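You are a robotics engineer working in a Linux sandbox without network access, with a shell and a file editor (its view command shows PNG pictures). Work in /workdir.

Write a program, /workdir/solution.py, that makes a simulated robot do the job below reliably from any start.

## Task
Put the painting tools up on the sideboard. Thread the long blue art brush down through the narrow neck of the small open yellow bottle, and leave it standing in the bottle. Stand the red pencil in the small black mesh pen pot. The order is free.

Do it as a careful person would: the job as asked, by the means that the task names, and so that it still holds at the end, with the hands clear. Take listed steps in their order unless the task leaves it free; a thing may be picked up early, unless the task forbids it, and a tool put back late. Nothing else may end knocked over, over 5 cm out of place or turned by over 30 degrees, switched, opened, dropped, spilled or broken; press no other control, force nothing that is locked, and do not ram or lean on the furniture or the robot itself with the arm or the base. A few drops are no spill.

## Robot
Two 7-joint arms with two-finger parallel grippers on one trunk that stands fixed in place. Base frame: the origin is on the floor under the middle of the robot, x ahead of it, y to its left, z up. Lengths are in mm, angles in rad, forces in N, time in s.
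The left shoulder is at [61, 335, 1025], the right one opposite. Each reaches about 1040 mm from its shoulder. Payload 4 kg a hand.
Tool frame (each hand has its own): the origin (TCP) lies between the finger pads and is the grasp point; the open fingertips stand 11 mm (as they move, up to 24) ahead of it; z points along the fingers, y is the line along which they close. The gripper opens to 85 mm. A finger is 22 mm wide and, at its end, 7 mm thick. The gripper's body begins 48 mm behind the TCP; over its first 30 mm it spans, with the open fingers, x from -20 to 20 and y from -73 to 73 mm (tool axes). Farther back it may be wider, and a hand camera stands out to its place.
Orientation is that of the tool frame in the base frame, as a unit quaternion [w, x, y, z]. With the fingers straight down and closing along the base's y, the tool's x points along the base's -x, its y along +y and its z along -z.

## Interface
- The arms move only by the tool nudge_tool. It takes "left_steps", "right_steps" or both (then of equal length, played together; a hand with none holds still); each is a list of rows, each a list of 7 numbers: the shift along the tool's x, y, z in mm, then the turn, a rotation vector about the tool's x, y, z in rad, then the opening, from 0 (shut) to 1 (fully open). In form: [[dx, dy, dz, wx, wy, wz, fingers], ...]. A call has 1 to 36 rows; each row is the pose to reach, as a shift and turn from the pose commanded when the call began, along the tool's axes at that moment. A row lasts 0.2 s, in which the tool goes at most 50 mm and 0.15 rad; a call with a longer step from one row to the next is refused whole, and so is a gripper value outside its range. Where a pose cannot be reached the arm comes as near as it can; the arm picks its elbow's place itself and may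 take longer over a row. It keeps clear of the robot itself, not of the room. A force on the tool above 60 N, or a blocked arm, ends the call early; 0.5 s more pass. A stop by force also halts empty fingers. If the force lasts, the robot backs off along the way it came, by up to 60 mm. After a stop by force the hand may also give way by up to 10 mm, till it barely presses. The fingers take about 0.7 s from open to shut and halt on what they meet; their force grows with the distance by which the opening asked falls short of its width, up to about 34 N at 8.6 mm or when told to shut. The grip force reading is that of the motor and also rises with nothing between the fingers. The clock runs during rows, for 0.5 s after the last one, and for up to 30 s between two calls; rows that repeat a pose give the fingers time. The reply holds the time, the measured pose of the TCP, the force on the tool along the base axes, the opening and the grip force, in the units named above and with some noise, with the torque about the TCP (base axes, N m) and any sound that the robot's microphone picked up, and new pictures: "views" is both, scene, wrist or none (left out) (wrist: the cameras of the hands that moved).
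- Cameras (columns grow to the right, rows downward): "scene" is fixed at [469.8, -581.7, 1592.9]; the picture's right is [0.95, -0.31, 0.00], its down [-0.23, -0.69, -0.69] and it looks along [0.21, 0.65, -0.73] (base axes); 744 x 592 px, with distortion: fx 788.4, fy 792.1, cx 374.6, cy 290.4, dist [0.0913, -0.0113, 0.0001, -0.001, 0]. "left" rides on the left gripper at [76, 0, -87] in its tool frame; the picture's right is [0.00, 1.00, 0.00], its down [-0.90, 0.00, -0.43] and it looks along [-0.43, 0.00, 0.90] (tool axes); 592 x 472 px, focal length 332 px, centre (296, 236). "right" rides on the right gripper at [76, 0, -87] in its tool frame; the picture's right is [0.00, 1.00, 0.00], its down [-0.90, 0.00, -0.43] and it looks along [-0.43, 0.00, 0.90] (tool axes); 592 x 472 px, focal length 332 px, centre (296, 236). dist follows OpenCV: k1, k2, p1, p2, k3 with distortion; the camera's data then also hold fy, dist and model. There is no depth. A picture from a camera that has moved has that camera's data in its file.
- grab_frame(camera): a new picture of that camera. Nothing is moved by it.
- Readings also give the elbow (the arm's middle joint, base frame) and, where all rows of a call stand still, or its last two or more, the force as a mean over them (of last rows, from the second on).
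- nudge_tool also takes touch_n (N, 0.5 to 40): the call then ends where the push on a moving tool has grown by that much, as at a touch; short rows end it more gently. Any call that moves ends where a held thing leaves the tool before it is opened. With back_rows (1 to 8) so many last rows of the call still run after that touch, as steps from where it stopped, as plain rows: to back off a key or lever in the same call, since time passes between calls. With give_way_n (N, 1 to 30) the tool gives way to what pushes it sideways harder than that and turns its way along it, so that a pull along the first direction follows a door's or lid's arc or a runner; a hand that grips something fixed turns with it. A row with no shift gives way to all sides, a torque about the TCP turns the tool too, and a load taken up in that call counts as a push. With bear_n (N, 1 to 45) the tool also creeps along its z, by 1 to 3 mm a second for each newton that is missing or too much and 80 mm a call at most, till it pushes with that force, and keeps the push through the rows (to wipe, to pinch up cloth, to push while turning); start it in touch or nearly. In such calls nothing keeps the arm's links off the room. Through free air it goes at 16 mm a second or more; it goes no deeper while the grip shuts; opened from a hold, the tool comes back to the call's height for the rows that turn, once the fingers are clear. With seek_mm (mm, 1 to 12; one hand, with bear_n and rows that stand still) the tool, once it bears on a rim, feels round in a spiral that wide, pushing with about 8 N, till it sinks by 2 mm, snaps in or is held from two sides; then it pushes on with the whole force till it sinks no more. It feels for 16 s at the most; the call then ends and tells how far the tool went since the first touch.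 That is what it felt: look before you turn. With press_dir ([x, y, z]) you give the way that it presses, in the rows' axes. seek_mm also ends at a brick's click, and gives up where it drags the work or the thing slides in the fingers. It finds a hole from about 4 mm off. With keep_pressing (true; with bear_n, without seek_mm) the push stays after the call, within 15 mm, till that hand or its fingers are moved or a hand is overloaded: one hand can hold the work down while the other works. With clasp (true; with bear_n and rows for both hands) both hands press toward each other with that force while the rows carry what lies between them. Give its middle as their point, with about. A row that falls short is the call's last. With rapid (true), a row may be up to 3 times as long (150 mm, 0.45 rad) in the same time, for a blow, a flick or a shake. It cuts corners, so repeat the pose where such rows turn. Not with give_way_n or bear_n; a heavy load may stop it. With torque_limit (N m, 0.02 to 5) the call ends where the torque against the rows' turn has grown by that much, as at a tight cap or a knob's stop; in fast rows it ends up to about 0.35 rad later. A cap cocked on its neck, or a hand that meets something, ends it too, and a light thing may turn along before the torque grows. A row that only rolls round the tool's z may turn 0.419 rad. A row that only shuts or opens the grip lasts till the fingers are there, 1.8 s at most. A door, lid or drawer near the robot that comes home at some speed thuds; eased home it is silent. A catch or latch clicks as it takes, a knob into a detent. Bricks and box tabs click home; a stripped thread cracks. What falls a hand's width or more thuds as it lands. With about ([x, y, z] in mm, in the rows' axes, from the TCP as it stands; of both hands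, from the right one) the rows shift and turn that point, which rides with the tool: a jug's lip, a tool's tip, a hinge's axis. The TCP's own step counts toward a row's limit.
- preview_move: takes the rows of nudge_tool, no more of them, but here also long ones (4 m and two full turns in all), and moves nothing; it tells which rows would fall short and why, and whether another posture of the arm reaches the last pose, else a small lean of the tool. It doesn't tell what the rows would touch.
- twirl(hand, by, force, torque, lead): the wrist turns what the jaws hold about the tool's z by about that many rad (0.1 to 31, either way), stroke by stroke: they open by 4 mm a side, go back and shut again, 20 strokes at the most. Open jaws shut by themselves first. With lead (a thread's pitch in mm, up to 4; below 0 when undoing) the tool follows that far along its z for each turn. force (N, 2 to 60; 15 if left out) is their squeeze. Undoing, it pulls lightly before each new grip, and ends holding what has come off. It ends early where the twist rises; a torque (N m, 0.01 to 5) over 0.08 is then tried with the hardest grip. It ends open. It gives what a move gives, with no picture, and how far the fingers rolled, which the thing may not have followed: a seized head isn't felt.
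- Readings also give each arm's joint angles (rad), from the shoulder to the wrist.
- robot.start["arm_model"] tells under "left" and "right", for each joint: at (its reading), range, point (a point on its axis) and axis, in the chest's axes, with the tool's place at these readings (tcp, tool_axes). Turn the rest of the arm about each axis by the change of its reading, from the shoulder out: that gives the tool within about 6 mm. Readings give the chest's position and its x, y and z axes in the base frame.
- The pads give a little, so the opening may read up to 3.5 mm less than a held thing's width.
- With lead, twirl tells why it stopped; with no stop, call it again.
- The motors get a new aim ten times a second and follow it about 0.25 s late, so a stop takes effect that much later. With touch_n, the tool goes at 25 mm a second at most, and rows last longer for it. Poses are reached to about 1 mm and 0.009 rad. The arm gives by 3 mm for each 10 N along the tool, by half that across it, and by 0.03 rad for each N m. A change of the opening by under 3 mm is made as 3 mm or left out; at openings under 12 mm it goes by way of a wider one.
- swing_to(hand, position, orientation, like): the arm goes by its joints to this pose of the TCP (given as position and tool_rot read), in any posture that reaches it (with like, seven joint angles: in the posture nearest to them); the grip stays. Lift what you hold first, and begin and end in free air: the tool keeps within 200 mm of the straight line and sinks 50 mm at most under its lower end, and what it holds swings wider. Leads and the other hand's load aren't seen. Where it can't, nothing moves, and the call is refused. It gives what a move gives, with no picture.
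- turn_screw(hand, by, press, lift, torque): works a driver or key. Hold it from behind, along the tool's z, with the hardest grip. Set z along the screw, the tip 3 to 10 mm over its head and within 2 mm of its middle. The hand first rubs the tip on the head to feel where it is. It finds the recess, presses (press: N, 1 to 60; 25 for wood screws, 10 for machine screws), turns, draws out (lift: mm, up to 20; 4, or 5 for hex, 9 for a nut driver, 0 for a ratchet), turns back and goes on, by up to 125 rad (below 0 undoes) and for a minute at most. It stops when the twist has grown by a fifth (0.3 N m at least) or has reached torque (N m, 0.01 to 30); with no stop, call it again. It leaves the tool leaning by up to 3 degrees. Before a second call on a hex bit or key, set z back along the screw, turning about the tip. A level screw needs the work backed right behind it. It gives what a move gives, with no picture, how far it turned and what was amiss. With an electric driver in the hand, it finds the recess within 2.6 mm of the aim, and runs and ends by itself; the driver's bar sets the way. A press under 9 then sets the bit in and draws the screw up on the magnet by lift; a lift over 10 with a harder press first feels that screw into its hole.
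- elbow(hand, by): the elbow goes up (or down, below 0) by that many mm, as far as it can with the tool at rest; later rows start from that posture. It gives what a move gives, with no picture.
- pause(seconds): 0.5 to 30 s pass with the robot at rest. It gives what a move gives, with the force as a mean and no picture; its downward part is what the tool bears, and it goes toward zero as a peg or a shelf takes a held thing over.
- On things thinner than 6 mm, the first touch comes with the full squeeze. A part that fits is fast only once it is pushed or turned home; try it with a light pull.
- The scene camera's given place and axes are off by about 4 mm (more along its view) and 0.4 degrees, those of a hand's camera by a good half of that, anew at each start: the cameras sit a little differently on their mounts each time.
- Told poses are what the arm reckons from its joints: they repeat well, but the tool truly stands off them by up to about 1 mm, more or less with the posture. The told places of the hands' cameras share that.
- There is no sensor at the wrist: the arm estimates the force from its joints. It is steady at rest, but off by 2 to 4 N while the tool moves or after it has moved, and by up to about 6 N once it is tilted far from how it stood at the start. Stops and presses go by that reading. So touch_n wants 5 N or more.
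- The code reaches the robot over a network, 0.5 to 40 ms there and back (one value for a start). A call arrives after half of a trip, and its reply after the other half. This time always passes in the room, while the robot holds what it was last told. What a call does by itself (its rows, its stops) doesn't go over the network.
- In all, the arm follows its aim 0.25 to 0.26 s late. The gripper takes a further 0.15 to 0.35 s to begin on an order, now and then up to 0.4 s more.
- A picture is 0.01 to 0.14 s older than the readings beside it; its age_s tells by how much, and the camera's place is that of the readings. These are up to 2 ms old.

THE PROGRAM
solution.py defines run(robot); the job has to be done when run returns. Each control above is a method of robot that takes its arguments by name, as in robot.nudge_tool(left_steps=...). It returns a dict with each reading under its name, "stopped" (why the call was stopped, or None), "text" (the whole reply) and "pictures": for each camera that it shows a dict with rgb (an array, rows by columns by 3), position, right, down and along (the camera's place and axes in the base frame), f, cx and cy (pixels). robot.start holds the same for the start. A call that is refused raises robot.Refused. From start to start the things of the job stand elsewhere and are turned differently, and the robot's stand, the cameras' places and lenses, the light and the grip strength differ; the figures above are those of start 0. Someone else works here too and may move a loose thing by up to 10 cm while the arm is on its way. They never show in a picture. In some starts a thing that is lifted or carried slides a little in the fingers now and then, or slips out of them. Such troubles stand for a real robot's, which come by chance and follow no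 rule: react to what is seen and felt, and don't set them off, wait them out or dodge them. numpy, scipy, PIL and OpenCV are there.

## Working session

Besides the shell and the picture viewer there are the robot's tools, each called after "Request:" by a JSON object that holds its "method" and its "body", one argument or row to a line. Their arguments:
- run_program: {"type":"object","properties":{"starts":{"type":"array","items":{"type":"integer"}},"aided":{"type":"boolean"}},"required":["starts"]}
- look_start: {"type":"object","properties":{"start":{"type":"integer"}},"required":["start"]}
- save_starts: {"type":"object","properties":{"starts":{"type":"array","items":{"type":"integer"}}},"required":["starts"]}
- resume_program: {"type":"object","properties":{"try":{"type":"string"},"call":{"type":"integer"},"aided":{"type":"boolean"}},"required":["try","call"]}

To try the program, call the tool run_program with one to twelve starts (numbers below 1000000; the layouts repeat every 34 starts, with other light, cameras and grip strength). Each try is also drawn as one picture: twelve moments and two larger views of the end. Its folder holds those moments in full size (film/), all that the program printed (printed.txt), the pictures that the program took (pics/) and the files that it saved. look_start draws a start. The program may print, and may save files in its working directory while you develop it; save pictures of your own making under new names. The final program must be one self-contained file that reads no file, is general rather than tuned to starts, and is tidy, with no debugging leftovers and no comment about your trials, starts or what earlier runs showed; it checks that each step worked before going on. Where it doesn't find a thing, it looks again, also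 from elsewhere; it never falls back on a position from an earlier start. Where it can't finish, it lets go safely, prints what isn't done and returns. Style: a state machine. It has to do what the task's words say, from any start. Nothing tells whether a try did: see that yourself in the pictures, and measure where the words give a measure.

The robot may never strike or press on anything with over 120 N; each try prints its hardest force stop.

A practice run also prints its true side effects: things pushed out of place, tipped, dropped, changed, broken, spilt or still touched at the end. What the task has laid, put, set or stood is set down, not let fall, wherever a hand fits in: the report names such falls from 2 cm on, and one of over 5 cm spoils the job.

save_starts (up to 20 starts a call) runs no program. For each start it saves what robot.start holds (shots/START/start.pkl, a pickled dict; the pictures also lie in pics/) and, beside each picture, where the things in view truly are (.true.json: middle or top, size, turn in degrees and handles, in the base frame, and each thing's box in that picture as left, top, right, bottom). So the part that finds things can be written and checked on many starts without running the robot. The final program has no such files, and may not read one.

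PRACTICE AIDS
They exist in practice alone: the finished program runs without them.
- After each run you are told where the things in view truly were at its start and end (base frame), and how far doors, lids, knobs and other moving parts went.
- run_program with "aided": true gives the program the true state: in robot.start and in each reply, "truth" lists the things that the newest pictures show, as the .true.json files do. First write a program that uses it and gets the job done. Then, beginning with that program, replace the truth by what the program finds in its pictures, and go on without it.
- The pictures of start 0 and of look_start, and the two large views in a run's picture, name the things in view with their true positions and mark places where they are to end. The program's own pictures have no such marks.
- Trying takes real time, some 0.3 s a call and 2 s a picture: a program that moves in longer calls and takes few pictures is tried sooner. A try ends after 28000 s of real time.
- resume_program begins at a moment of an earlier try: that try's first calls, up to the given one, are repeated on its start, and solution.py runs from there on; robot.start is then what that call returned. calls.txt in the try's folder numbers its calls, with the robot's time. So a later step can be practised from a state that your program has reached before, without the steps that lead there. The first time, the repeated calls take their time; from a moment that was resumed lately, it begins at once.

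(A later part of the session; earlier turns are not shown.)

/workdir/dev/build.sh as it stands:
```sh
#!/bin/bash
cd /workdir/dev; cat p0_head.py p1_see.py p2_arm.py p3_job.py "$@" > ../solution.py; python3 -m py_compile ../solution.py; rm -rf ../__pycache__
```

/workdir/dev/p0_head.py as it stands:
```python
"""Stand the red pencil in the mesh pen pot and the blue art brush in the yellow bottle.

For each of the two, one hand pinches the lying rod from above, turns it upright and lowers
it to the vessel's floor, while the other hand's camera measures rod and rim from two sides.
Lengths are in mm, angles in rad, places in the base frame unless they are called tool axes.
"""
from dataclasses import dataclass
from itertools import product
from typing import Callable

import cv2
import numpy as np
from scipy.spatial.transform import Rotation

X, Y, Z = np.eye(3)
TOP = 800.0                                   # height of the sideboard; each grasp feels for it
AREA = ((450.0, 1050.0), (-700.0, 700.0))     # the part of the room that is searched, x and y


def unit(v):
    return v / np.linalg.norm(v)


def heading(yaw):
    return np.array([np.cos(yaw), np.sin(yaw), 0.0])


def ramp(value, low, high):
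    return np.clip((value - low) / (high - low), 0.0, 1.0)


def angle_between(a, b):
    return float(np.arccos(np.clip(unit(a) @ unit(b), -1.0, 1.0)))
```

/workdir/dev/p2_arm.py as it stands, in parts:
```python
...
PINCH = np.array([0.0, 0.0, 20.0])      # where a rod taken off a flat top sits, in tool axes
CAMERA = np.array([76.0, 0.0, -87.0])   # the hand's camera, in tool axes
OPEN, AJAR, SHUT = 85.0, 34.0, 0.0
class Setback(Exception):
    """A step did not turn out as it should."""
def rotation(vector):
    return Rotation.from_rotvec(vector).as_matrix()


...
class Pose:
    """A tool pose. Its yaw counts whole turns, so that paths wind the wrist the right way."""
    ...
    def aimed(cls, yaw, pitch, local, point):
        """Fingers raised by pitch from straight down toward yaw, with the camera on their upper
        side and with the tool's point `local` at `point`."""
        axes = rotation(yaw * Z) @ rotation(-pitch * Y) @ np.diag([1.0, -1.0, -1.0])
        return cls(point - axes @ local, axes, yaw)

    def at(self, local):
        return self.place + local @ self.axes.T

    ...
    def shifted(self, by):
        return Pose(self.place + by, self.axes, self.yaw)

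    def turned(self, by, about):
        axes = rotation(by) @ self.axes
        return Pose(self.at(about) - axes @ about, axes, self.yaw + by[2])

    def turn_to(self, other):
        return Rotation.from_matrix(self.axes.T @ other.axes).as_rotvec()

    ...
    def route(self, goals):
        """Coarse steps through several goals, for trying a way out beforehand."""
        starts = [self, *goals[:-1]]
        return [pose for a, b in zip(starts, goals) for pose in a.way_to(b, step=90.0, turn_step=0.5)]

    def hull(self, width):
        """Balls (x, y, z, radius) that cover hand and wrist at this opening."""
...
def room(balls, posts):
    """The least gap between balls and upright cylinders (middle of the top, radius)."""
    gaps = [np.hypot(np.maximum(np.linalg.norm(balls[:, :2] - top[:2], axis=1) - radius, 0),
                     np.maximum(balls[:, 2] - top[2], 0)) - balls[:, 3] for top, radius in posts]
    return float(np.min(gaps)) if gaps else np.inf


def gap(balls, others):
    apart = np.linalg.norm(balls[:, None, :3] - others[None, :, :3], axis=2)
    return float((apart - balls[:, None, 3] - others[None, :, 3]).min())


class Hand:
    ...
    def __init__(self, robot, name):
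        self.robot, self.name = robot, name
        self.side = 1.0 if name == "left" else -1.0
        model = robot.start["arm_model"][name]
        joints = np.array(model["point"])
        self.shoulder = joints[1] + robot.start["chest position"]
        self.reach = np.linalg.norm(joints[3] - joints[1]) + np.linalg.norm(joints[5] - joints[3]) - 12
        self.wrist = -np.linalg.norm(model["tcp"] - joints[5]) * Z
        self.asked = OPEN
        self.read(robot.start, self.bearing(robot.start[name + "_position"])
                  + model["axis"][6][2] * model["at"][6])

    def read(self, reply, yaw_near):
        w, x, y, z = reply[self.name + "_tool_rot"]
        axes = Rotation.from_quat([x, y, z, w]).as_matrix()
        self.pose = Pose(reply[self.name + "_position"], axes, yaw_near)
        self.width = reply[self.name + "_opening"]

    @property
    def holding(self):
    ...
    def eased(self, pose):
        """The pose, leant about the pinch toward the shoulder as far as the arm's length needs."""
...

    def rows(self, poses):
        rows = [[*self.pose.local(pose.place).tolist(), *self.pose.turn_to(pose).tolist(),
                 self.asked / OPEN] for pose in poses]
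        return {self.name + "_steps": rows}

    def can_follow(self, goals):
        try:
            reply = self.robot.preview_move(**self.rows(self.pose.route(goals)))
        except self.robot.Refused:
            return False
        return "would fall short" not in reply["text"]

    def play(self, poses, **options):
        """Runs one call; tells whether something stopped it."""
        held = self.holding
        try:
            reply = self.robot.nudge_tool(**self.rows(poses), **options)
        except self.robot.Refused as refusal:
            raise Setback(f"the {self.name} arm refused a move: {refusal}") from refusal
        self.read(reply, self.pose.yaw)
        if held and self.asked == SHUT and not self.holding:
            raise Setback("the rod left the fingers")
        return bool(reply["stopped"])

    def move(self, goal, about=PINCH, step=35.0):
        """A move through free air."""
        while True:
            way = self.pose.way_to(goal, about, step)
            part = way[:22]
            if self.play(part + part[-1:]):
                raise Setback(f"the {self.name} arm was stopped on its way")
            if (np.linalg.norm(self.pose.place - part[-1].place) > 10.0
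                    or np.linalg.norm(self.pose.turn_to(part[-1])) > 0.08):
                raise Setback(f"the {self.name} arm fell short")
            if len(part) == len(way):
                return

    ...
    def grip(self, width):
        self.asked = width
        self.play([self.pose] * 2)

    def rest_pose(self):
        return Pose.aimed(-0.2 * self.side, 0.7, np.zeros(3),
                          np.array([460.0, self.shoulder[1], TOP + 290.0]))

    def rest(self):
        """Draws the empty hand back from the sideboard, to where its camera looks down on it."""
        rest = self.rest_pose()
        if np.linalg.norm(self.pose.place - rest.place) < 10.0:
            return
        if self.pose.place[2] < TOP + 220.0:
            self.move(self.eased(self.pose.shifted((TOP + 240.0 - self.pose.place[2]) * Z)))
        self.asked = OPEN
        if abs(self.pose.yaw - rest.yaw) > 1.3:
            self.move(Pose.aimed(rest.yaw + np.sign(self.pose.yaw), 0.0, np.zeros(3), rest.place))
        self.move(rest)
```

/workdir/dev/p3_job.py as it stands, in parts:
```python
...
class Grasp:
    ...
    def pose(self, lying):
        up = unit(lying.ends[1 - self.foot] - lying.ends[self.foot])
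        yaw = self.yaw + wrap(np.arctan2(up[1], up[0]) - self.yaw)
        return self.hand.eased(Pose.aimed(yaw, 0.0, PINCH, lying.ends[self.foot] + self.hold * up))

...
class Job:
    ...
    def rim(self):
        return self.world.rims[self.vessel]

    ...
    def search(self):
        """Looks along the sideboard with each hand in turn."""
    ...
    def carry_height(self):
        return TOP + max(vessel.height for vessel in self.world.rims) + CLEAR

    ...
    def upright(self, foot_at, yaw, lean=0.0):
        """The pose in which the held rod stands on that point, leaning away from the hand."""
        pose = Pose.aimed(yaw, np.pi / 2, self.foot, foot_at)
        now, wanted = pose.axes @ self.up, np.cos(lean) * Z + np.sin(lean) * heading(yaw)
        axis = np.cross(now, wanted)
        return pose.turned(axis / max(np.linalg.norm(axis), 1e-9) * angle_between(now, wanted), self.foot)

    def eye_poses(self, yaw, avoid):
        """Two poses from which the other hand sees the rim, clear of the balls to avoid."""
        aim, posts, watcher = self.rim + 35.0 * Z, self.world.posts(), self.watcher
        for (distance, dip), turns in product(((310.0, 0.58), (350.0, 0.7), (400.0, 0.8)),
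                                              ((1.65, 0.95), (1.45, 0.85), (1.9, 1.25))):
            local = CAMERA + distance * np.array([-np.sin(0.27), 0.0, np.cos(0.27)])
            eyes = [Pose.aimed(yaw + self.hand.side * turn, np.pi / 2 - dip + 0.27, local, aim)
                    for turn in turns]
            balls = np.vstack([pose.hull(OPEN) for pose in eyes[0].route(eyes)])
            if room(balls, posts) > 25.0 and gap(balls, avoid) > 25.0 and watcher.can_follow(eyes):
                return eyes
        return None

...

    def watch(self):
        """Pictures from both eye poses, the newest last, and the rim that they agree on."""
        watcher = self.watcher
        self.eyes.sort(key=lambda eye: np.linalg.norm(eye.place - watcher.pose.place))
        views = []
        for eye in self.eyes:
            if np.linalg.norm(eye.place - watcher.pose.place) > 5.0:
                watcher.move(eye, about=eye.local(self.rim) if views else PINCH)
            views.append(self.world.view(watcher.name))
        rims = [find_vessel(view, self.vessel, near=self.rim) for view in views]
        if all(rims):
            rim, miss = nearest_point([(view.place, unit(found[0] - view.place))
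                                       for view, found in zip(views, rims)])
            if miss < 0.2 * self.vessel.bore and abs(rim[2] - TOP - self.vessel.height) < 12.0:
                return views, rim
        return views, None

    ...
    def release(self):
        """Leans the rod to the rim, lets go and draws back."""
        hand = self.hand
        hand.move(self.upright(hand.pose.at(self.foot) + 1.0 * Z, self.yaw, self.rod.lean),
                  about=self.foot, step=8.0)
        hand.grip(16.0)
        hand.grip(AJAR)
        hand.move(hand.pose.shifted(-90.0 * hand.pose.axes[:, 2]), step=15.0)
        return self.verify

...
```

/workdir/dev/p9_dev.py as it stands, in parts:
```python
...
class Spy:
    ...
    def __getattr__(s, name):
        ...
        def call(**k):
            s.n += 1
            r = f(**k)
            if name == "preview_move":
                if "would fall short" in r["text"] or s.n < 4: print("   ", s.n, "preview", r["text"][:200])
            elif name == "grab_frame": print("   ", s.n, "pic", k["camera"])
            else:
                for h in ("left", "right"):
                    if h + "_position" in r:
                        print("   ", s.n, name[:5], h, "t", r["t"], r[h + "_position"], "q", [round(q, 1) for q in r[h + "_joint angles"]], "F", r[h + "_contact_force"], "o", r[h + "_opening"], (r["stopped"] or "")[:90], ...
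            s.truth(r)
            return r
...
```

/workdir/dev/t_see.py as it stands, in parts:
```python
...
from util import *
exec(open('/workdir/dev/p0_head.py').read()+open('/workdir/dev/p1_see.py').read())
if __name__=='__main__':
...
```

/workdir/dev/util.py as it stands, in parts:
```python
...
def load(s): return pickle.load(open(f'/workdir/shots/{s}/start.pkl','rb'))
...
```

View /workdir/runs/004_start0/film.png

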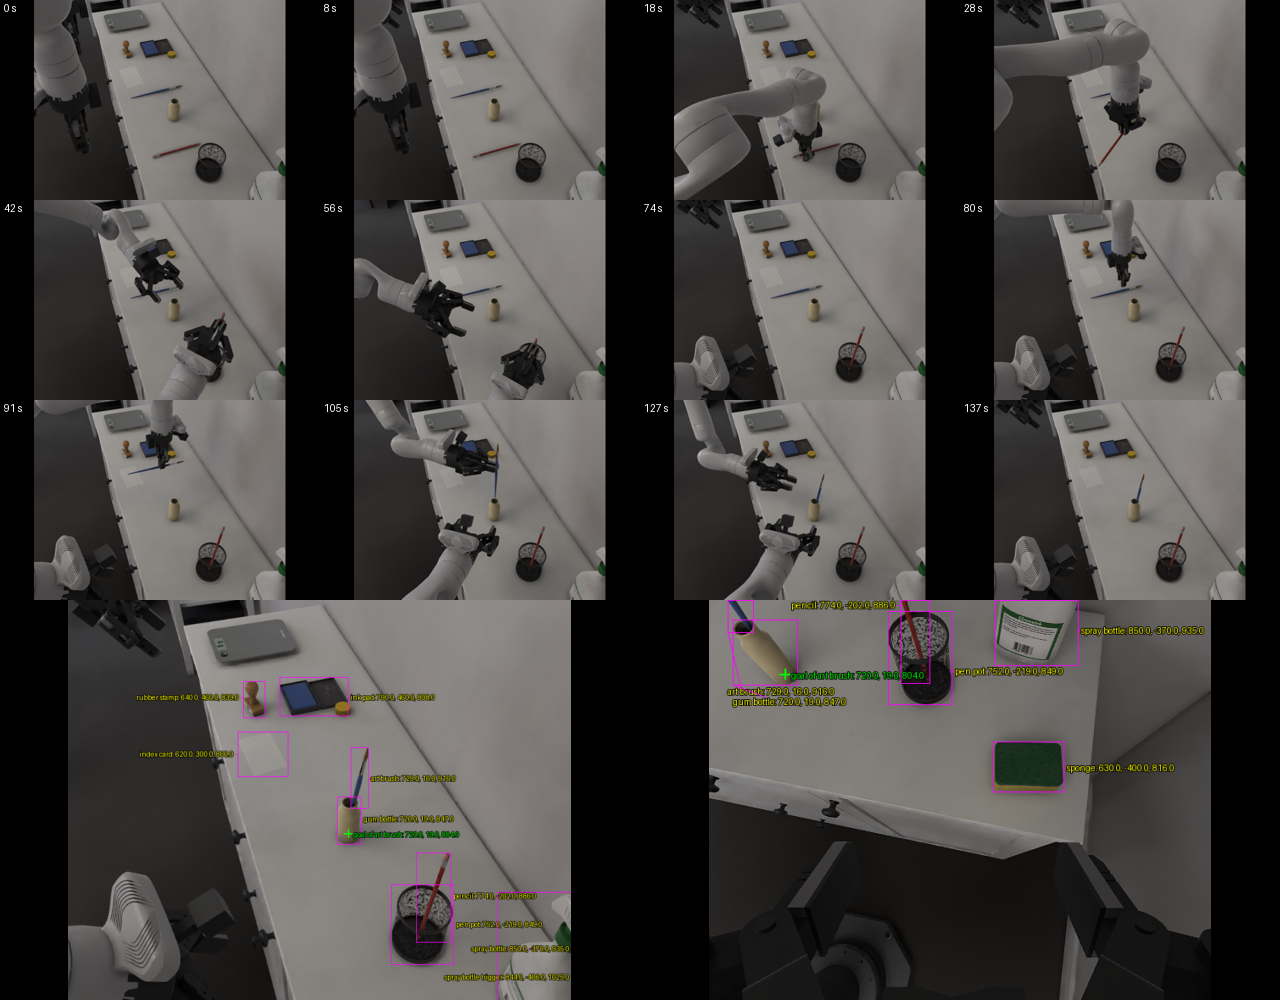

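```bash
cd /workdir; python3 - <<'EOF'
import re
prev={}
for l in open('runs/004_start0/printed.txt'):
    m=re.match(r'\s+(\d+) \w+ (left|right) t \S+ (\[.*?\]).* o (\S+) (.*)',l)
    if m:
        import numpy as np
        p=np.array(eval(m[3])+[float(m[4])]); h=m[2]
        same=h in prev and np.abs(prev[h]-p).max()<1 and not (m[5].strip() and h in m[5]); prev[h]=p
        if same: continue
    if ' pic ' in l: continue
    print(re.sub(r'array|, (?=[-\d])',' ',re.sub(r'\s+',' ',l))[:170])
EOF
```

```text
 TRUTH pencil [680.0 -120.0 804.0] 0.0 0 [800.0 808.0] 
 TRUTH pen pot [750.0 -220.0 849.0] 0.0 0 [800.0 898.0] 
 TRUTH art brush [700.0 170.0 805.0] 0.0 0 [800.0 810.0] 
 TRUTH gum bottle [720.0 20.0 847.0] 0.0 0 [800.0 894.0] 
pencil: locate 
 find_lying ([[593.6 -120.8], [765.6 -120.8]] 0.99) 
pencil: approach 
 2 preview every row is in reach 
 3 nudge left t 4.7 [459.6 335.9 1089.6] q [-0.1 0.2 -0.1 1.5 0.0 1.5 1.2] F [0.5 0.9 1.8] o 85.1 
 3 nudge right t 4.7 [417.5 -192.6 1115.5] q [-0.3 0.3 -0.9 1.4 0.2 1.5 2.6] F [-0.3 -0.4 0.0] o 85.1 
 5 nudge right t 10.9 [630.4 -120.9 953.3] q [0.1 0.9 -0.7 1.0 0.5 1.5 2.5] F [2.0 -0.5 -1.1] o 85.1 
 find_lying ([[595.8 -121.0], [767.8 -121.2]] 0.98) 
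pencil: descend 
 8 nudge right t 12.8 [632.7 -120.6 869.8] q [0.1 1.0 -0.7 1.1 0.6 1.3 2.5] F [0.1 -1.8 0.9] o 34.0 
 find_lying ([[595.0 -121.1], [767.0 -121.5]] 0.96) 
pencil: pinch 
 11 nudge right t 14.6 [632.4 -121.2 833.7] q [0.1 1.0 -0.6 1.1 0.6 1.2 2.4] F [0.9 -0.2 0.6] o 34.0 
 12 nudge right t 18.1 [632.1 -121.5 823.5] q [0.1 1.0 -0.6 1.1 0.6 1.2 2.4] F [0.2 -0.5 0.1] o 34.0 stopped in row 15 (right hand): the force on the tool changed by as m
 13 nudge right t 19.1 [632.3 -121.3 824.6] q [0.1 1.0 -0.6 1.1 0.6 1.2 2.4] F [0.7 -0.1 -1.1] o 34.0 
 14 nudge right t 20.6 [632.3 -121.3 824.8] q [0.1 1.0 -0.6 1.1 0.6 1.2 2.4] F [0.6 -0.2 -0.7] o 7.8 
 TRUTH pencil [680.0 -122.0 804.0] 0.0 0 [800.0 808.0] 
pencil: lift 
 15 nudge right t 21.9 [631.2 -121.4 849.7] q [0.1 1.0 -0.6 1.1 0.6 1.2 2.5] F [0.5 0.0 0.7] o 7.8 
 TRUTH pencil [679.0 -122.0 829.0] 0.0 0 [825.0 833.0] 
 16 nudge right t 23.2 [631.9 -121.8 953.4] q [0.1 0.9 -0.7 0.9 0.5 1.5 2.5] F [0.2 -1.0 0.0] o 7.0 
 TRUTH pencil [680.0 -122.0 933.0] 0.0 0 [929.0 937.0] 
pencil: carry 
 18 preview left hand would fall short: row 8 (row 8: the arm would meet the robot's body; short by 31.0 mm and 0.175 rad; another posture of the arm reaches the last pos
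 19 preview left hand would fall short: row 8 (row 8: the arm would meet the robot's body; short by 28.0 mm and 0.157 rad; another posture of the arm reaches the last pos
 TRUTH pencil [595.0 -153.0 933.0] -140.0 0 [929.0 937.0] 
 22 nudge right t 31.9 [733.6 -235.1 1067.3] q [-0.9 1.5 -1.6 1.8 -0.0 -0.2 1.5] F [2.5 0.3 1.2] o 7.0 
 TRUTH pencil [749.0 -222.0 1019.0] -78.0 90 [933.0 1105.0] 
pencil: align 
 23 nudge left t 35.8 [676.6 -35.1 1003.4] q [0.1 0.8 -0.2 1.6 -1.7 0.9 2.3] F [2.6 1.6 3.0] o 85.1 
 TRUTH pencil [749.0 -221.0 1019.0] -32.0 90 [933.0 1105.0] 
 25 nudge left t 38.8 [580.1 -117.2 1003.7] q [1.4 0.8 0.9 2.0 -3.0 0.7 2.5] F [1.6 1.4 3.5] o 85.1 
 TRUTH pencil [749.0 -221.0 1019.0] -37.0 90 [933.0 1105.0] 
 nearest_point ( ([ 750.591 -220.258 891.981]) 0.6244063729571822) 
 nearest_point ( ([ 747.304 -220.083 941.039]) 0.8312367642918558) 
 find_raised ( ([ 747.304 -220.083 941.039]),  ([ 0.006 -0.  -1. ])) 
 27 nudge right t 40.1 [736.8 -234.8 1050.8] q [-0.9 1.5 -1.6 1.8 0.0 -0.2 1.5] F [2.8 -0.9 1.0] o 7.0 
 TRUTH pencil [752.0 -222.0 1002.0] 173.0 90 [916.0 1088.0] 
 TRUTH pencil [752.0 -222.0 1002.0] 174.0 90 [916.0 1088.0] 
 29 nudge left t 42.2 [676.6 -33.9 1004.1] q [0.5 0.8 0.6 1.6 -2.0 1.3 2.2] F [1.1 2.4 2.6] o 85.1 
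 TRUTH pencil [752.0 -222.0 1003.0] 172.0 90 [917.0 1089.0] 
 TRUTH pencil [752.0 -222.0 1003.0] 172.0 90 [916.0 1089.0] 
 nearest_point ( ([ 749.882 -219.463 892.084]) 0.6961256278843565) 
 nearest_point ( ([ 749.726 -219.663 924.886]) 0.9654179080229576) 
 find_raised ( ([ 749.726 -219.663 924.886]),  ([-0.005 0.005 -1. ])) 
pencil: enter 
 31 nudge right t 46.0 [736.6 -234.1 1006.9] q [-0.9 1.6 -1.5 1.8 0.1 -0.2 1.6] F [1.1 -0.4 1.4] o 7.0 
 TRUTH pencil [752.0 -221.0 959.0] -89.0 90 [873.0 1045.0] 
 TRUTH pencil [752.0 -221.0 958.0] -91.0 90 [872.0 1044.0] 
 33 nudge left t 48.0 [579.4 -116.2 1004.9] q [1.5 0.8 1.0 2.0 -3.0 0.7 2.4] F [4.6 2.8 3.4] o 85.1 
 TRUTH pencil [752.0 -222.0 958.0] -89.0 90 [872.0 1044.0] 
 TRUTH pencil [752.0 -222.0 958.0] -88.0 90 [872.0 1044.0] 
 nearest_point ( ([ 751.321 -220.059 891.495]) 0.5012227241984185) 
 nearest_point ( ([ 750.83  -220.117 879.748]) 0.3920100380685526) 
 find_raised ( ([ 750.83  -220.117 879.748]),  ([ 0.005 -0.003 -1. ])) 
pencil: lower 
 35 nudge right t 51.5 [736.3 -233.8 952.8] q [-0.9 1.8 -1.5 1.8 0.2 -0.2 1.6] F [1.4 -1.4 0.3] o 7.0 
 TRUTH pencil [752.0 -221.0 904.0] -90.0 90 [818.0 990.0] 
 36 nudge right t 56.0 [735.9 -233.8 938.5] q [-0.9 1.8 -1.5 1.8 0.2 -0.1 1.6] F [0.6 -0.2 2.3] o 7.0 stopped in row 20 (right hand): the force on the tool changed by as 
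 TRUTH pencil [751.0 -221.0 890.0] -131.0 89 [804.0 976.0] 
pencil: release 
 37 nudge right t 58.0 [771.3 -203.8 938.0] q [-0.8 1.3 -1.2 1.7 -0.1 -0.1 1.4] F [1.7 -0.5 1.3] o 6.7 
 TRUTH pencil [774.0 -202.0 886.0] -139.0 71 [803.0 968.0] 
 TRUTH pen pot [752.0 -219.0 849.0] 0.0 0 [800.0 898.0] 
 38 nudge right t 59.3 [771.3 -203.9 938.1] q [-0.8 1.3 -1.2 1.7 -0.1 -0.1 1.4] F [1.4 -0.5 1.3] o 15.9 
 39 nudge right t 60.6 [771.4 -203.9 938.1] q [-0.8 1.3 -1.2 1.7 -0.1 -0.1 1.4] F [1.4 -0.6 1.4] o 34.0 
 40 nudge right t 62.5 [705.8 -257.9 967.7] q [-1.0 1.2 -1.3 1.9 -0.1 -0.1 1.4] F [1.9 0.4 -0.1] o 34.0 
pencil: verify 
 42 nudge left t 64.5 [677.5 -34.8 1003.9] q [0.6 0.9 0.7 1.6 -2.0 1.4 2.2] F [1.1 1.8 2.6] o 85.1 
 nearest_point ( ([ 751.701 -217.921 892.888]) 0.9237282508924827) 
 nearest_point ( ([ 795.583 -182.391 963.658]) 0.12029760974094761) 
 find_raised ( ([ 795.583 -182.391 963.658]),  ([0.258 0.213 0.942])) 
 44 nudge left t 65.9 [677.4 -35.1 1040.8] q [0.6 0.8 0.7 1.6 -1.9 1.3 2.1] F [1.8 0.6 0.0] o 85.1 
 45 nudge left t 70.0 [460.1 336.4 1087.7] q [0.2 -0.2 0.4 2.1 -0.3 0.6 0.5] F [2.1 1.3 1.3] o 85.1 
 46 nudge right t 71.4 [706.2 -258.2 1039.5] q [-1.0 1.1 -1.3 1.8 -0.2 0.0 1.3] F [2.1 0.6 -1.0] o 34.0 
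 47 nudge right t 74.3 [459.5 -335.6 1090.1] q [-2.5 0.3 -2.4 2.1 -0.0 0.6 0.3] F [1.9 -0.9 0.3] o 85.1 
art brush: locate 
 find_lying ([[589.3 167.0], [814.2 172.5]] 0.98) 
art brush: approach 
 50 nudge left t 78.0 [723.1 168.8 953.5] q [0.3 1.0 0.2 0.5 -0.2 1.6 -0.2] F [0.1 2.9 -0.2] o 85.1 
 find_lying ([[586.1 173.3], [811.1 172.2]] 0.99) 
art brush: descend 
 53 nudge left t 80.1 [721.5 173.3 868.9] q [0.3 1.1 0.2 0.7 -0.2 1.4 -0.2] F [1.3 0.5 -0.5] o 34.4 
 find_lying ([[586.2 172.9], [811.2 171.9]] 0.99) 
art brush: pinch 
 56 nudge left t 82.1 [720.5 171.7 834.1] q [0.3 1.1 0.2 0.7 -0.2 1.3 -0.2] F [0.4 1.4 0.2] o 34.4 
 57 nudge left t 85.9 [721.7 171.8 822.9] q [0.3 1.1 0.2 0.7 -0.2 1.3 -0.2] F [0.8 2.2 -0.3] o 34.4 stopped in row 16 (left hand): the force on the tool changed by as muc
 59 nudge left t 88.4 [720.9 172.0 824.0] q [0.3 1.1 0.2 0.7 -0.2 1.3 -0.2] F [1.9 2.5 0.5] o 9.2 
 TRUTH art brush [700.0 171.0 805.0] 0.0 1 [800.0 810.0] 
art brush: lift 
 60 nudge left t 89.7 [720.8 172.0 848.5] q [0.3 1.1 0.2 0.7 -0.2 1.4 -0.2] F [0.5 2.3 -1.8] o 9.2 
 TRUTH art brush [700.0 171.0 830.0] 0.0 1 [825.0 835.0] 
 61 nudge left t 91.0 [720.2 172.1 953.4] q [0.3 1.1 0.2 0.4 -0.2 1.7 -0.2] F [0.0 2.7 1.5] o 9.2 
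 TRUTH art brush [699.0 171.0 934.0] 0.0 1 [929.0 939.0] 
art brush: carry 
 64 nudge left t 95.6 [702.9 32.1 1067.3] q [-0.2 0.8 -0.6 1.9 0.5 -1.0 0.2] F [3.8 3.2 2.1] o 9.2 
 TRUTH art brush [719.0 20.0 1047.0] 83.0 90 [934.0 1159.0] 
art brush: align 
 65 nudge right t 98.7 [604.0 -143.1 1000.7] q [-0.9 1.2 -1.4 2.1 0.1 -0.1 1.2] F [2.1 1.1 -0.3] o 85.1 
 TRUTH art brush [719.0 20.0 1047.0] 72.0 90 [934.0 1159.0] 
 67 nudge right t 101.1 [525.6 -30.7 1000.2] q [0.1 0.8 -1.1 2.3 -0.8 -1.6 0.7] F [1.5 0.0 -0.6] o 85.1 
 TRUTH art brush [719.0 20.0 1047.0] 70.0 90 [934.0 1159.0] 
 TRUTH art brush [719.0 20.0 1047.0] 71.0 90 [934.0 1159.0] 
 nearest_point ( ([720.878 21.792 895.635]) 0.26008098270897273) 
 nearest_point ( ([722.25  19.25  935.922]) 0.09305284119913308) 
 find_raised ( ([722.25  19.25  935.922]),  ([ 0.022 -0.009 -1. ])) 
 69 nudge left t 102.6 [704.3 33.1 1045.8] q [-0.2 0.8 -0.6 1.9 0.5 -1.0 0.2] F [2.5 1.3 2.9] o 9.2 
 TRUTH art brush [720.0 21.0 1025.0] -25.0 89 [912.0 1137.0] 
 71 nudge right t 105.0 [602.0 -142.7 999.5] q [-0.9 1.1 -1.4 2.1 0.2 -0.1 1.0] F [2.8 1.4 0.9] o 85.1 
 TRUTH art brush [720.0 21.0 1025.0] -26.0 89 [912.0 1137.0] 
 nearest_point ( ([720.699 21.606 895.769]) 0.31852838688635066) 
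 nearest_point ( ([720.836 22.155 913.651]) 0.34280161738218023) 
 find_raised ( ([720.836 22.155 913.651]),  ([ 0.003 0.005 -1. ])) 
art brush: enter 
 73 nudge left t 108.7 [704.6 33.1 1002.4] q [-0.1 0.9 -0.6 1.9 0.5 -1.0 0.2] F [2.0 2.4 2.4] o 9.2 
 TRUTH art brush [720.0 21.0 981.0] -4.0 89 [869.0 1094.0] 
 75 nudge right t 111.1 [524.6 -31.3 999.7] q [0.2 0.7 -0.9 2.3 -0.8 -1.4 0.6] F [2.3 -1.7 0.0] o 85.1 
 TRUTH art brush [720.0 21.0 982.0] -4.0 89 [869.0 1094.0] 
 nearest_point ( ([720.521 21.871 895.546]) 0.16599903834895682) 
 nearest_point ( ([721.402 21.774 889.879]) 0.23307839512332187) 
 find_raised ( ([721.402 21.774 889.879]),  ([ 0.004 -0.  -1. ])) 
art brush: lower 
 77 nudge left t 114.6 [704.9 33.7 950.1] q [-0.1 1.1 -0.5 1.9 0.5 -1.1 0.3] F [2.5 2.9 0.4] o 9.2 
 TRUTH art brush [720.0 22.0 929.0] -3.0 89 [816.0 1042.0] 
 78 nudge left t 118.6 [704.7 33.8 937.7] q [-0.1 1.1 -0.5 1.9 0.6 -1.1 0.3] F [2.0 0.1 2.8] o 9.2 stopped in row 17 (left hand): the force on the tool changed by as much
 TRUTH art brush [720.0 22.0 916.0] -21.0 88 [804.0 1029.0] 
art brush: release 
 79 nudge left t 119.7 [710.3 29.3 939.5] q [-0.1 1.0 -0.5 1.9 0.5 -1.1 0.3] F [2.8 0.5 1.4] o 9.2 
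 TRUTH art brush [725.0 18.0 917.0] -31.0 85 [805.0 1030.0] 
 TRUTH gum bottle [720.0 19.0 847.0] 0.0 0 [800.0 894.0] 
 80 nudge left t 121.1 [710.3 29.3 939.6] q [-0.1 1.0 -0.5 1.9 0.5 -1.1 0.3] F [2.8 0.5 1.4] o 15.9 
 TRUTH art brush [729.0 16.0 916.0] -31.0 81 [804.0 1028.0] 
 81 nudge left t 122.4 [710.3 29.3 939.6] q [-0.1 1.0 -0.5 1.9 0.5 -1.1 0.3] F [2.9 0.5 1.4] o 33.7 
 82 nudge left t 124.5 [641.9 86.1 947.0] q [-0.2 1.0 -0.5 2.2 0.6 -1.2 0.3] F [1.4 3.3 0.5] o 34.0 
art brush: verify 
 84 nudge right t 126.9 [603.1 -143.3 999.6] q [-0.9 1.1 -1.3 2.1 0.6 -0.1 0.6] F [1.6 0.1 0.5] o 85.1 
 nearest_point ( ([721.006 20.594 895.36 ]) 0.07094253300285988) 
 nearest_point ( ([735.751 13.334 968.282]) 0.3406467371252258) 
 find_raised ( ([735.751 13.334 968.282]),  ([ 0.108 -0.064 0.992])) 
 86 nudge right t 128.2 [602.5 -143.7 1040.2] q [-0.9 1.1 -1.4 2.0 0.6 -0.0 0.6] F [1.2 0.0 -1.1] o 85.1 
 87 nudge right t 131.1 [460.6 -335.0 1089.3] q [-2.1 0.3 -2.2 2.1 0.3 0.6 0.0] F [1.3 -0.6 0.7] o 85.1 
 88 nudge left t 132.5 [642.5 86.5 1040.1] q [-0.3 0.7 -0.6 2.2 0.5 -1.0 0.1] F [3.4 2.3 2.6] o 33.7 
 89 nudge left t 137.0 [459.6 334.3 1090.6] q [-1.5 -0.4 -0.8 2.1 2.2 -0.9 -1.9] F [1.5 2.3 -1.7] o 85.1 
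```

```bash
cd /workdir; cat > dev/log.py <<'EOF'
import re,sys,numpy as np
prev={}; lo=int(sys.argv[2]) if len(sys.argv)>2 else 0; hi=int(sys.argv[3]) if len(sys.argv)>3 else 9999; n=0; lt={}
for l in open(sys.argv[1]+'/printed.txt'):
    k=re.match(r'\s+(\d+) ',l)
    if k: n=int(k[1])
    m=re.match(r'\s+(\d+) \w+ (left|right) t \S+ (\[.*?\]).* o (\S+) (.*)',l)
    if m:
        p=np.array(eval(m[3])+[float(m[4])]); h=m[2]
        same=h in prev and np.abs(prev[h]-p).max()<1 and not (m[5].strip() and h in m[5]); prev[h]=p
        if same: continue
    t=re.match(r'\s+TRUTH (.*?) (\[.*?\])',l)
    if t:
        p=np.array(eval(t[2])); same=t[1] in lt and np.abs(lt[t[1]]-p).max()<1.5
        if same: continue
        lt[t[1]]=p
    if ' pic ' in l or not lo<=n<=hi: continue
    l=re.sub(r' F \[.*?\]','',l).replace('the force on the tool changed by as much','touch').replace('nudge ','').replace('.0,',',').replace('.0]',']')
    print(re.sub(r'array|, (?=[-\d])',' ',re.sub(r'\s+',' ',l))[:190])
EOF
python3 -c "
import sys; sys.path.insert(0,'dev')
from util import *
d=load(0); p=d['pictures']['right']
def back(p,u,v,z):
    r=p['along']+(u-p['cx'])/p['f']*p['right']+(v-p['cy'])/p['f']*p['down']; return p['position']+r*(z-p['position'][2])/r[2]
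print(back(p,97,0,0),back(p,137,205,0),back(p,70,232,800))
"; grep -h elbow runs/004_start0/printed.txt | head -2; head -c 600 runs/004_start0/calls.txt | head -3
```

```text
[ 133.16360053 -787.84345353    0.        ] [ 784.8980605  -803.85073232    0.        ] [ 528.41149162 -495.16033111  800.        ]
1 0.1 s grab_frame
2 0.6 s preview_move
3 4.7 s nudge_tool
```

```bash
cd /workdir; python3 - <<'EOF'
s=open('dev/p0_head.py').read()
s=s.replace("from scipy.spatial","from scipy.optimize import least_squares\nfrom scipy.spatial")
open('dev/p0_head.py','w').write(s)

s=open('dev/p2_arm.py').read()
a=s.index('        model = robot.start["arm_model"][name]'); b=s.index('    def read(')
s=s[:a]+'''        self.model = {key: np.array(value) for key, value in robot.start["arm_model"][name].items()}
        self.chest = np.array(robot.start["chest position"])
        shoulder, elbow, wrist = self.model["point"][1::2]
        self.shoulder = self.chest + shoulder
        self.reach = np.linalg.norm(elbow - shoulder) + np.linalg.norm(wrist - elbow) - 12.0
        self.wrist = -np.linalg.norm(self.model["tcp"] - wrist) * Z
        self.asked = OPEN
        self.read(robot.start, self.bearing(robot.start[name + "_position"])
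                  + self.model["axis"][6, 2] * self.model["at"][6])

'''+s[b:]
s=s.replace('''        self.width = reply[self.name + "_opening"]
''','''        self.width = reply[self.name + "_opening"]
        self.joints = np.array(reply[self.name + "_joint angles"])
''')
s=s.replace('''    def rows(self, poses):''','''    def pose_at(self, joints):
        model = self.model
        place, axes = model["tcp"], model["tool_axes"].T
        for joint in reversed(range(7)):
            turn = rotation((joints[joint] - model["at"][joint]) * model["axis"][joint])
            place, axes = model["point"][joint] + turn @ (place - model["point"][joint]), turn @ axes
        return Pose(self.chest + place, axes, 0.0)

    def posture(self, pose):
        """Joint angles for the pose with the elbow up and the wrist unwound, or None."""
        def misfit(joints):
            reached = self.pose_at(joints)
            return [*(reached.place - pose.place) / 200.0, *reached.turn_to(pose), 0.2 * joints[2]]

        guess = [self.model["axis"][0, 2] * self.bearing(pose.at(self.wrist)), 0.5, 0.0, 1.9, 0.0,
                 1.0 if pose.axes[2, 2] < -0.75 else -1.0, 0.0]
        low, high = self.model["range"].T
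        result = least_squares(misfit, np.clip(guess, low + 0.1, high - 0.1),
                               bounds=(low + 0.05, high - 0.05))
        return result.x if result.cost < 1e-3 else None

    def rows(self, poses):''')
a=s.index('    def play('); b=s.index('    def move(')
s=s[:a]+'''    def call(self, control, **arguments):
        """Runs one control; tells whether something stopped it."""
        held = self.holding
        try:
            reply = control(**arguments)
        except self.robot.Refused as refusal:
            raise Setback(f"the {self.name} arm refused a move: {refusal}") from refusal
        self.read(reply, self.pose.yaw)
        if held and not self.holding:
            raise Setback("it left the fingers")
        return bool(reply["stopped"])

    def play(self, poses, **options):
        return self.call(self.robot.nudge_tool, **self.rows(poses), **options)

    def raise_elbow(self):
        self.call(self.robot.elbow, hand=self.name, by=200.0)

    def swing(self, goal, posture):
        """A move of the empty hand by its joints, high above the things."""
        x, y, z, w = Rotation.from_matrix(goal.axes).as_quat().tolist()
        stopped = self.call(self.robot.swing_to, hand=self.name, position=goal.place.tolist(),
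                            orientation=[w, x, y, z], like=posture.tolist())
        if stopped or np.linalg.norm(self.pose.place - goal.place) > 10.0:
            raise Setback(f"the {self.name} arm was stopped on its way")
        self.pose = Pose(self.pose.place, self.pose.axes, goal.yaw)

'''+s[b:]
a=s.index('    def rest_pose(')
s=s[:a]+'''    def rest(self):
        """Draws the empty hand back from the sideboard, to where its camera looks down on it."""
        rest = Pose.aimed(0.0, 0.6, np.zeros(3), np.array([450.0, self.shoulder[1], TOP + 300.0]))
        if np.linalg.norm(self.pose.place - rest.place) < 10.0:
            return
        if self.pose.place[2] < TOP + 280.0:
            self.move(self.eased(self.pose.shifted((TOP + 300.0 - self.pose.place[2]) * Z)))
        if self.asked != OPEN:
            self.grip(OPEN)
        self.swing(rest, self.posture(rest))


'''
open('dev/p2_arm.py','w').write(s)

s=open('dev/p3_job.py').read()
a=s.index('    def eye_poses('); b=s.index('    def watch(')
s=s[:a]+'''    def standing_poses(self, yaw):
        """The hand's poses with the rod over the vessel, on its floor, and leant to its rim."""
        floor = self.rim - (self.vessel.height - self.vessel.floor) * Z
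        return [self.upright(np.append(self.rim[:2], self.carry_height()), yaw),
                self.upright(floor, yaw), self.upright(floor, yaw, self.rod.lean)]

    def carry(self):
        """Turns the rod upright, in the arm's own plane, and brings its foot over the vessel."""
        hand, posts = self.hand, self.world.posts(but=self.vessel)
        self.watcher.rest()
        bearing = hand.bearing(self.rim)
        if hand.pose.axes[2, 2] < -0.7:
            own = hand.bearing(hand.pose.place)
            if abs(own - hand.pose.yaw) > 0.7:
                hand.move(hand.eased(hand.pose.turned((own - hand.pose.yaw) * Z, PINCH)))
            hand.raise_elbow()
            hand.move(self.standing_poses(bearing)[0], about=self.foot)
        for inward in (0.3, 0.05, 0.55, -0.2, 0.8):
            self.yaw = bearing - hand.side * inward
            poses = self.standing_poses(self.yaw)
            if all(room(pose.hull(AJAR), posts) > 10.0 for pose in poses) and hand.can_follow(poses):
                hand.move(poses[0], about=self.foot)
                self.brought = True
                self.post_watcher(poses)
                return self.align
        raise Setback("there is no way to bring it to the " + self.vessel.name)

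    def post_watcher(self, avoid):
        """Brings the other hand to the first of two poses from which it sees the rim."""
        watcher, posts = self.watcher, self.world.posts()
        avoid = np.vstack([pose.hull(AJAR) for pose in avoid])
        for (distance, dip), turns in product(((310.0, 0.58), (350.0, 0.7), (400.0, 0.8)),
                                              ((1.65, 0.95), (1.45, 0.85), (1.9, 1.25))):
            aim = CAMERA + distance * np.array([-np.sin(0.27), 0.0, np.cos(0.27)])
            eyes = [Pose.aimed(self.yaw + self.hand.side * turn, np.pi / 2 - dip + 0.27, aim,
                               self.rim + 35.0 * Z) for turn in turns]
            high = eyes[0].shifted(max(TOP + 290.0 - eyes[0].place[2], 0.0) * Z)
            balls = np.vstack([pose.hull(OPEN) for pose in high.route(eyes)])
            if room(balls, posts) < 25.0 or gap(balls, avoid) < 25.0:
                continue
            postures = [watcher.posture(pose) for pose in (high, *eyes)]
            if all(posture is not None for posture in postures):
                watcher.swing(high, postures[0])
                if watcher.can_follow(eyes):
                    self.eyes = eyes
                    return
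        raise Setback("there is no place from which to watch the " + self.vessel.name)

'''+s[b:]
s=s.replace("hand.pose.at(self.foot) + 1.0 * Z, self.yaw, self.rod.lean)","hand.pose.at(self.foot) + (1.0 + 5.0 * self.rod.lean) * Z, self.yaw, self.rod.lean)")
open('dev/p3_job.py','w').write(s)
s=open('dev/p9_dev.py').read()
s=s.replace('''"F", r[h + "_contact_force"]''','''"el", [round(e) for e in r[h + "_elbow"]], "F", r[h + "_contact_force"]''').replace(" or s.n < 4","")
open('dev/p9_dev.py','w').write(s)
EOF
dev/build.sh p9_dev.py
cat > dev/sum.py <<'EOF'
import sys,re,glob,numpy as np
for d in sys.argv[1:]:
    L=open(d+'/printed.txt').read().split('\n'); out=[]; el={'left':0,'right':0}; q5=0;T={}; n=0; moves=[]
    for l in L:
        k=re.match(r'\s+(\d+) ',l)
        if k: n=int(k[1])
        m=re.match(r'(pencil|art brush): (.*)',l)
        if m: out.append((m[2][:3] if ' ' not in m[2] else '<%d %s>'%(n,m[2])))
        elif l and not l.startswith(' '): out.append('!!'+l[:150])
        m=re.search(r'(left|right) t \S+ \[.*?\] q (\[.*?\]) el (\[.*?\])',l)
        if m:
            el[m[1]]=max(el[m[1]],abs(eval(m[3])[1])); q5=max(q5,abs(eval(m[2])[4]))
        m=re.match(r'\s+TRUTH (.*?) (\[.*?\]) (\S+) (\S+) (\[.*\])',l)
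        if m:
            p=np.array(eval(m[2]))
            if m[1] in ('pen pot','gum bottle') and m[1] in T and np.abs(p-T[m[1]][0]).max()>2.5: out.append('{%d %s moved %s}'%(n,m[1],p-T[m[1]][0]))
            T[m[1]]=(p,m[4],m[5])
    print(d,' '.join(out)); print('     elbow',el,'q5',q5,{k:(v[1],v[2]) for k,v in T.items() if k in('pencil','art brush')})
EOF
```

```text
(no output)
```

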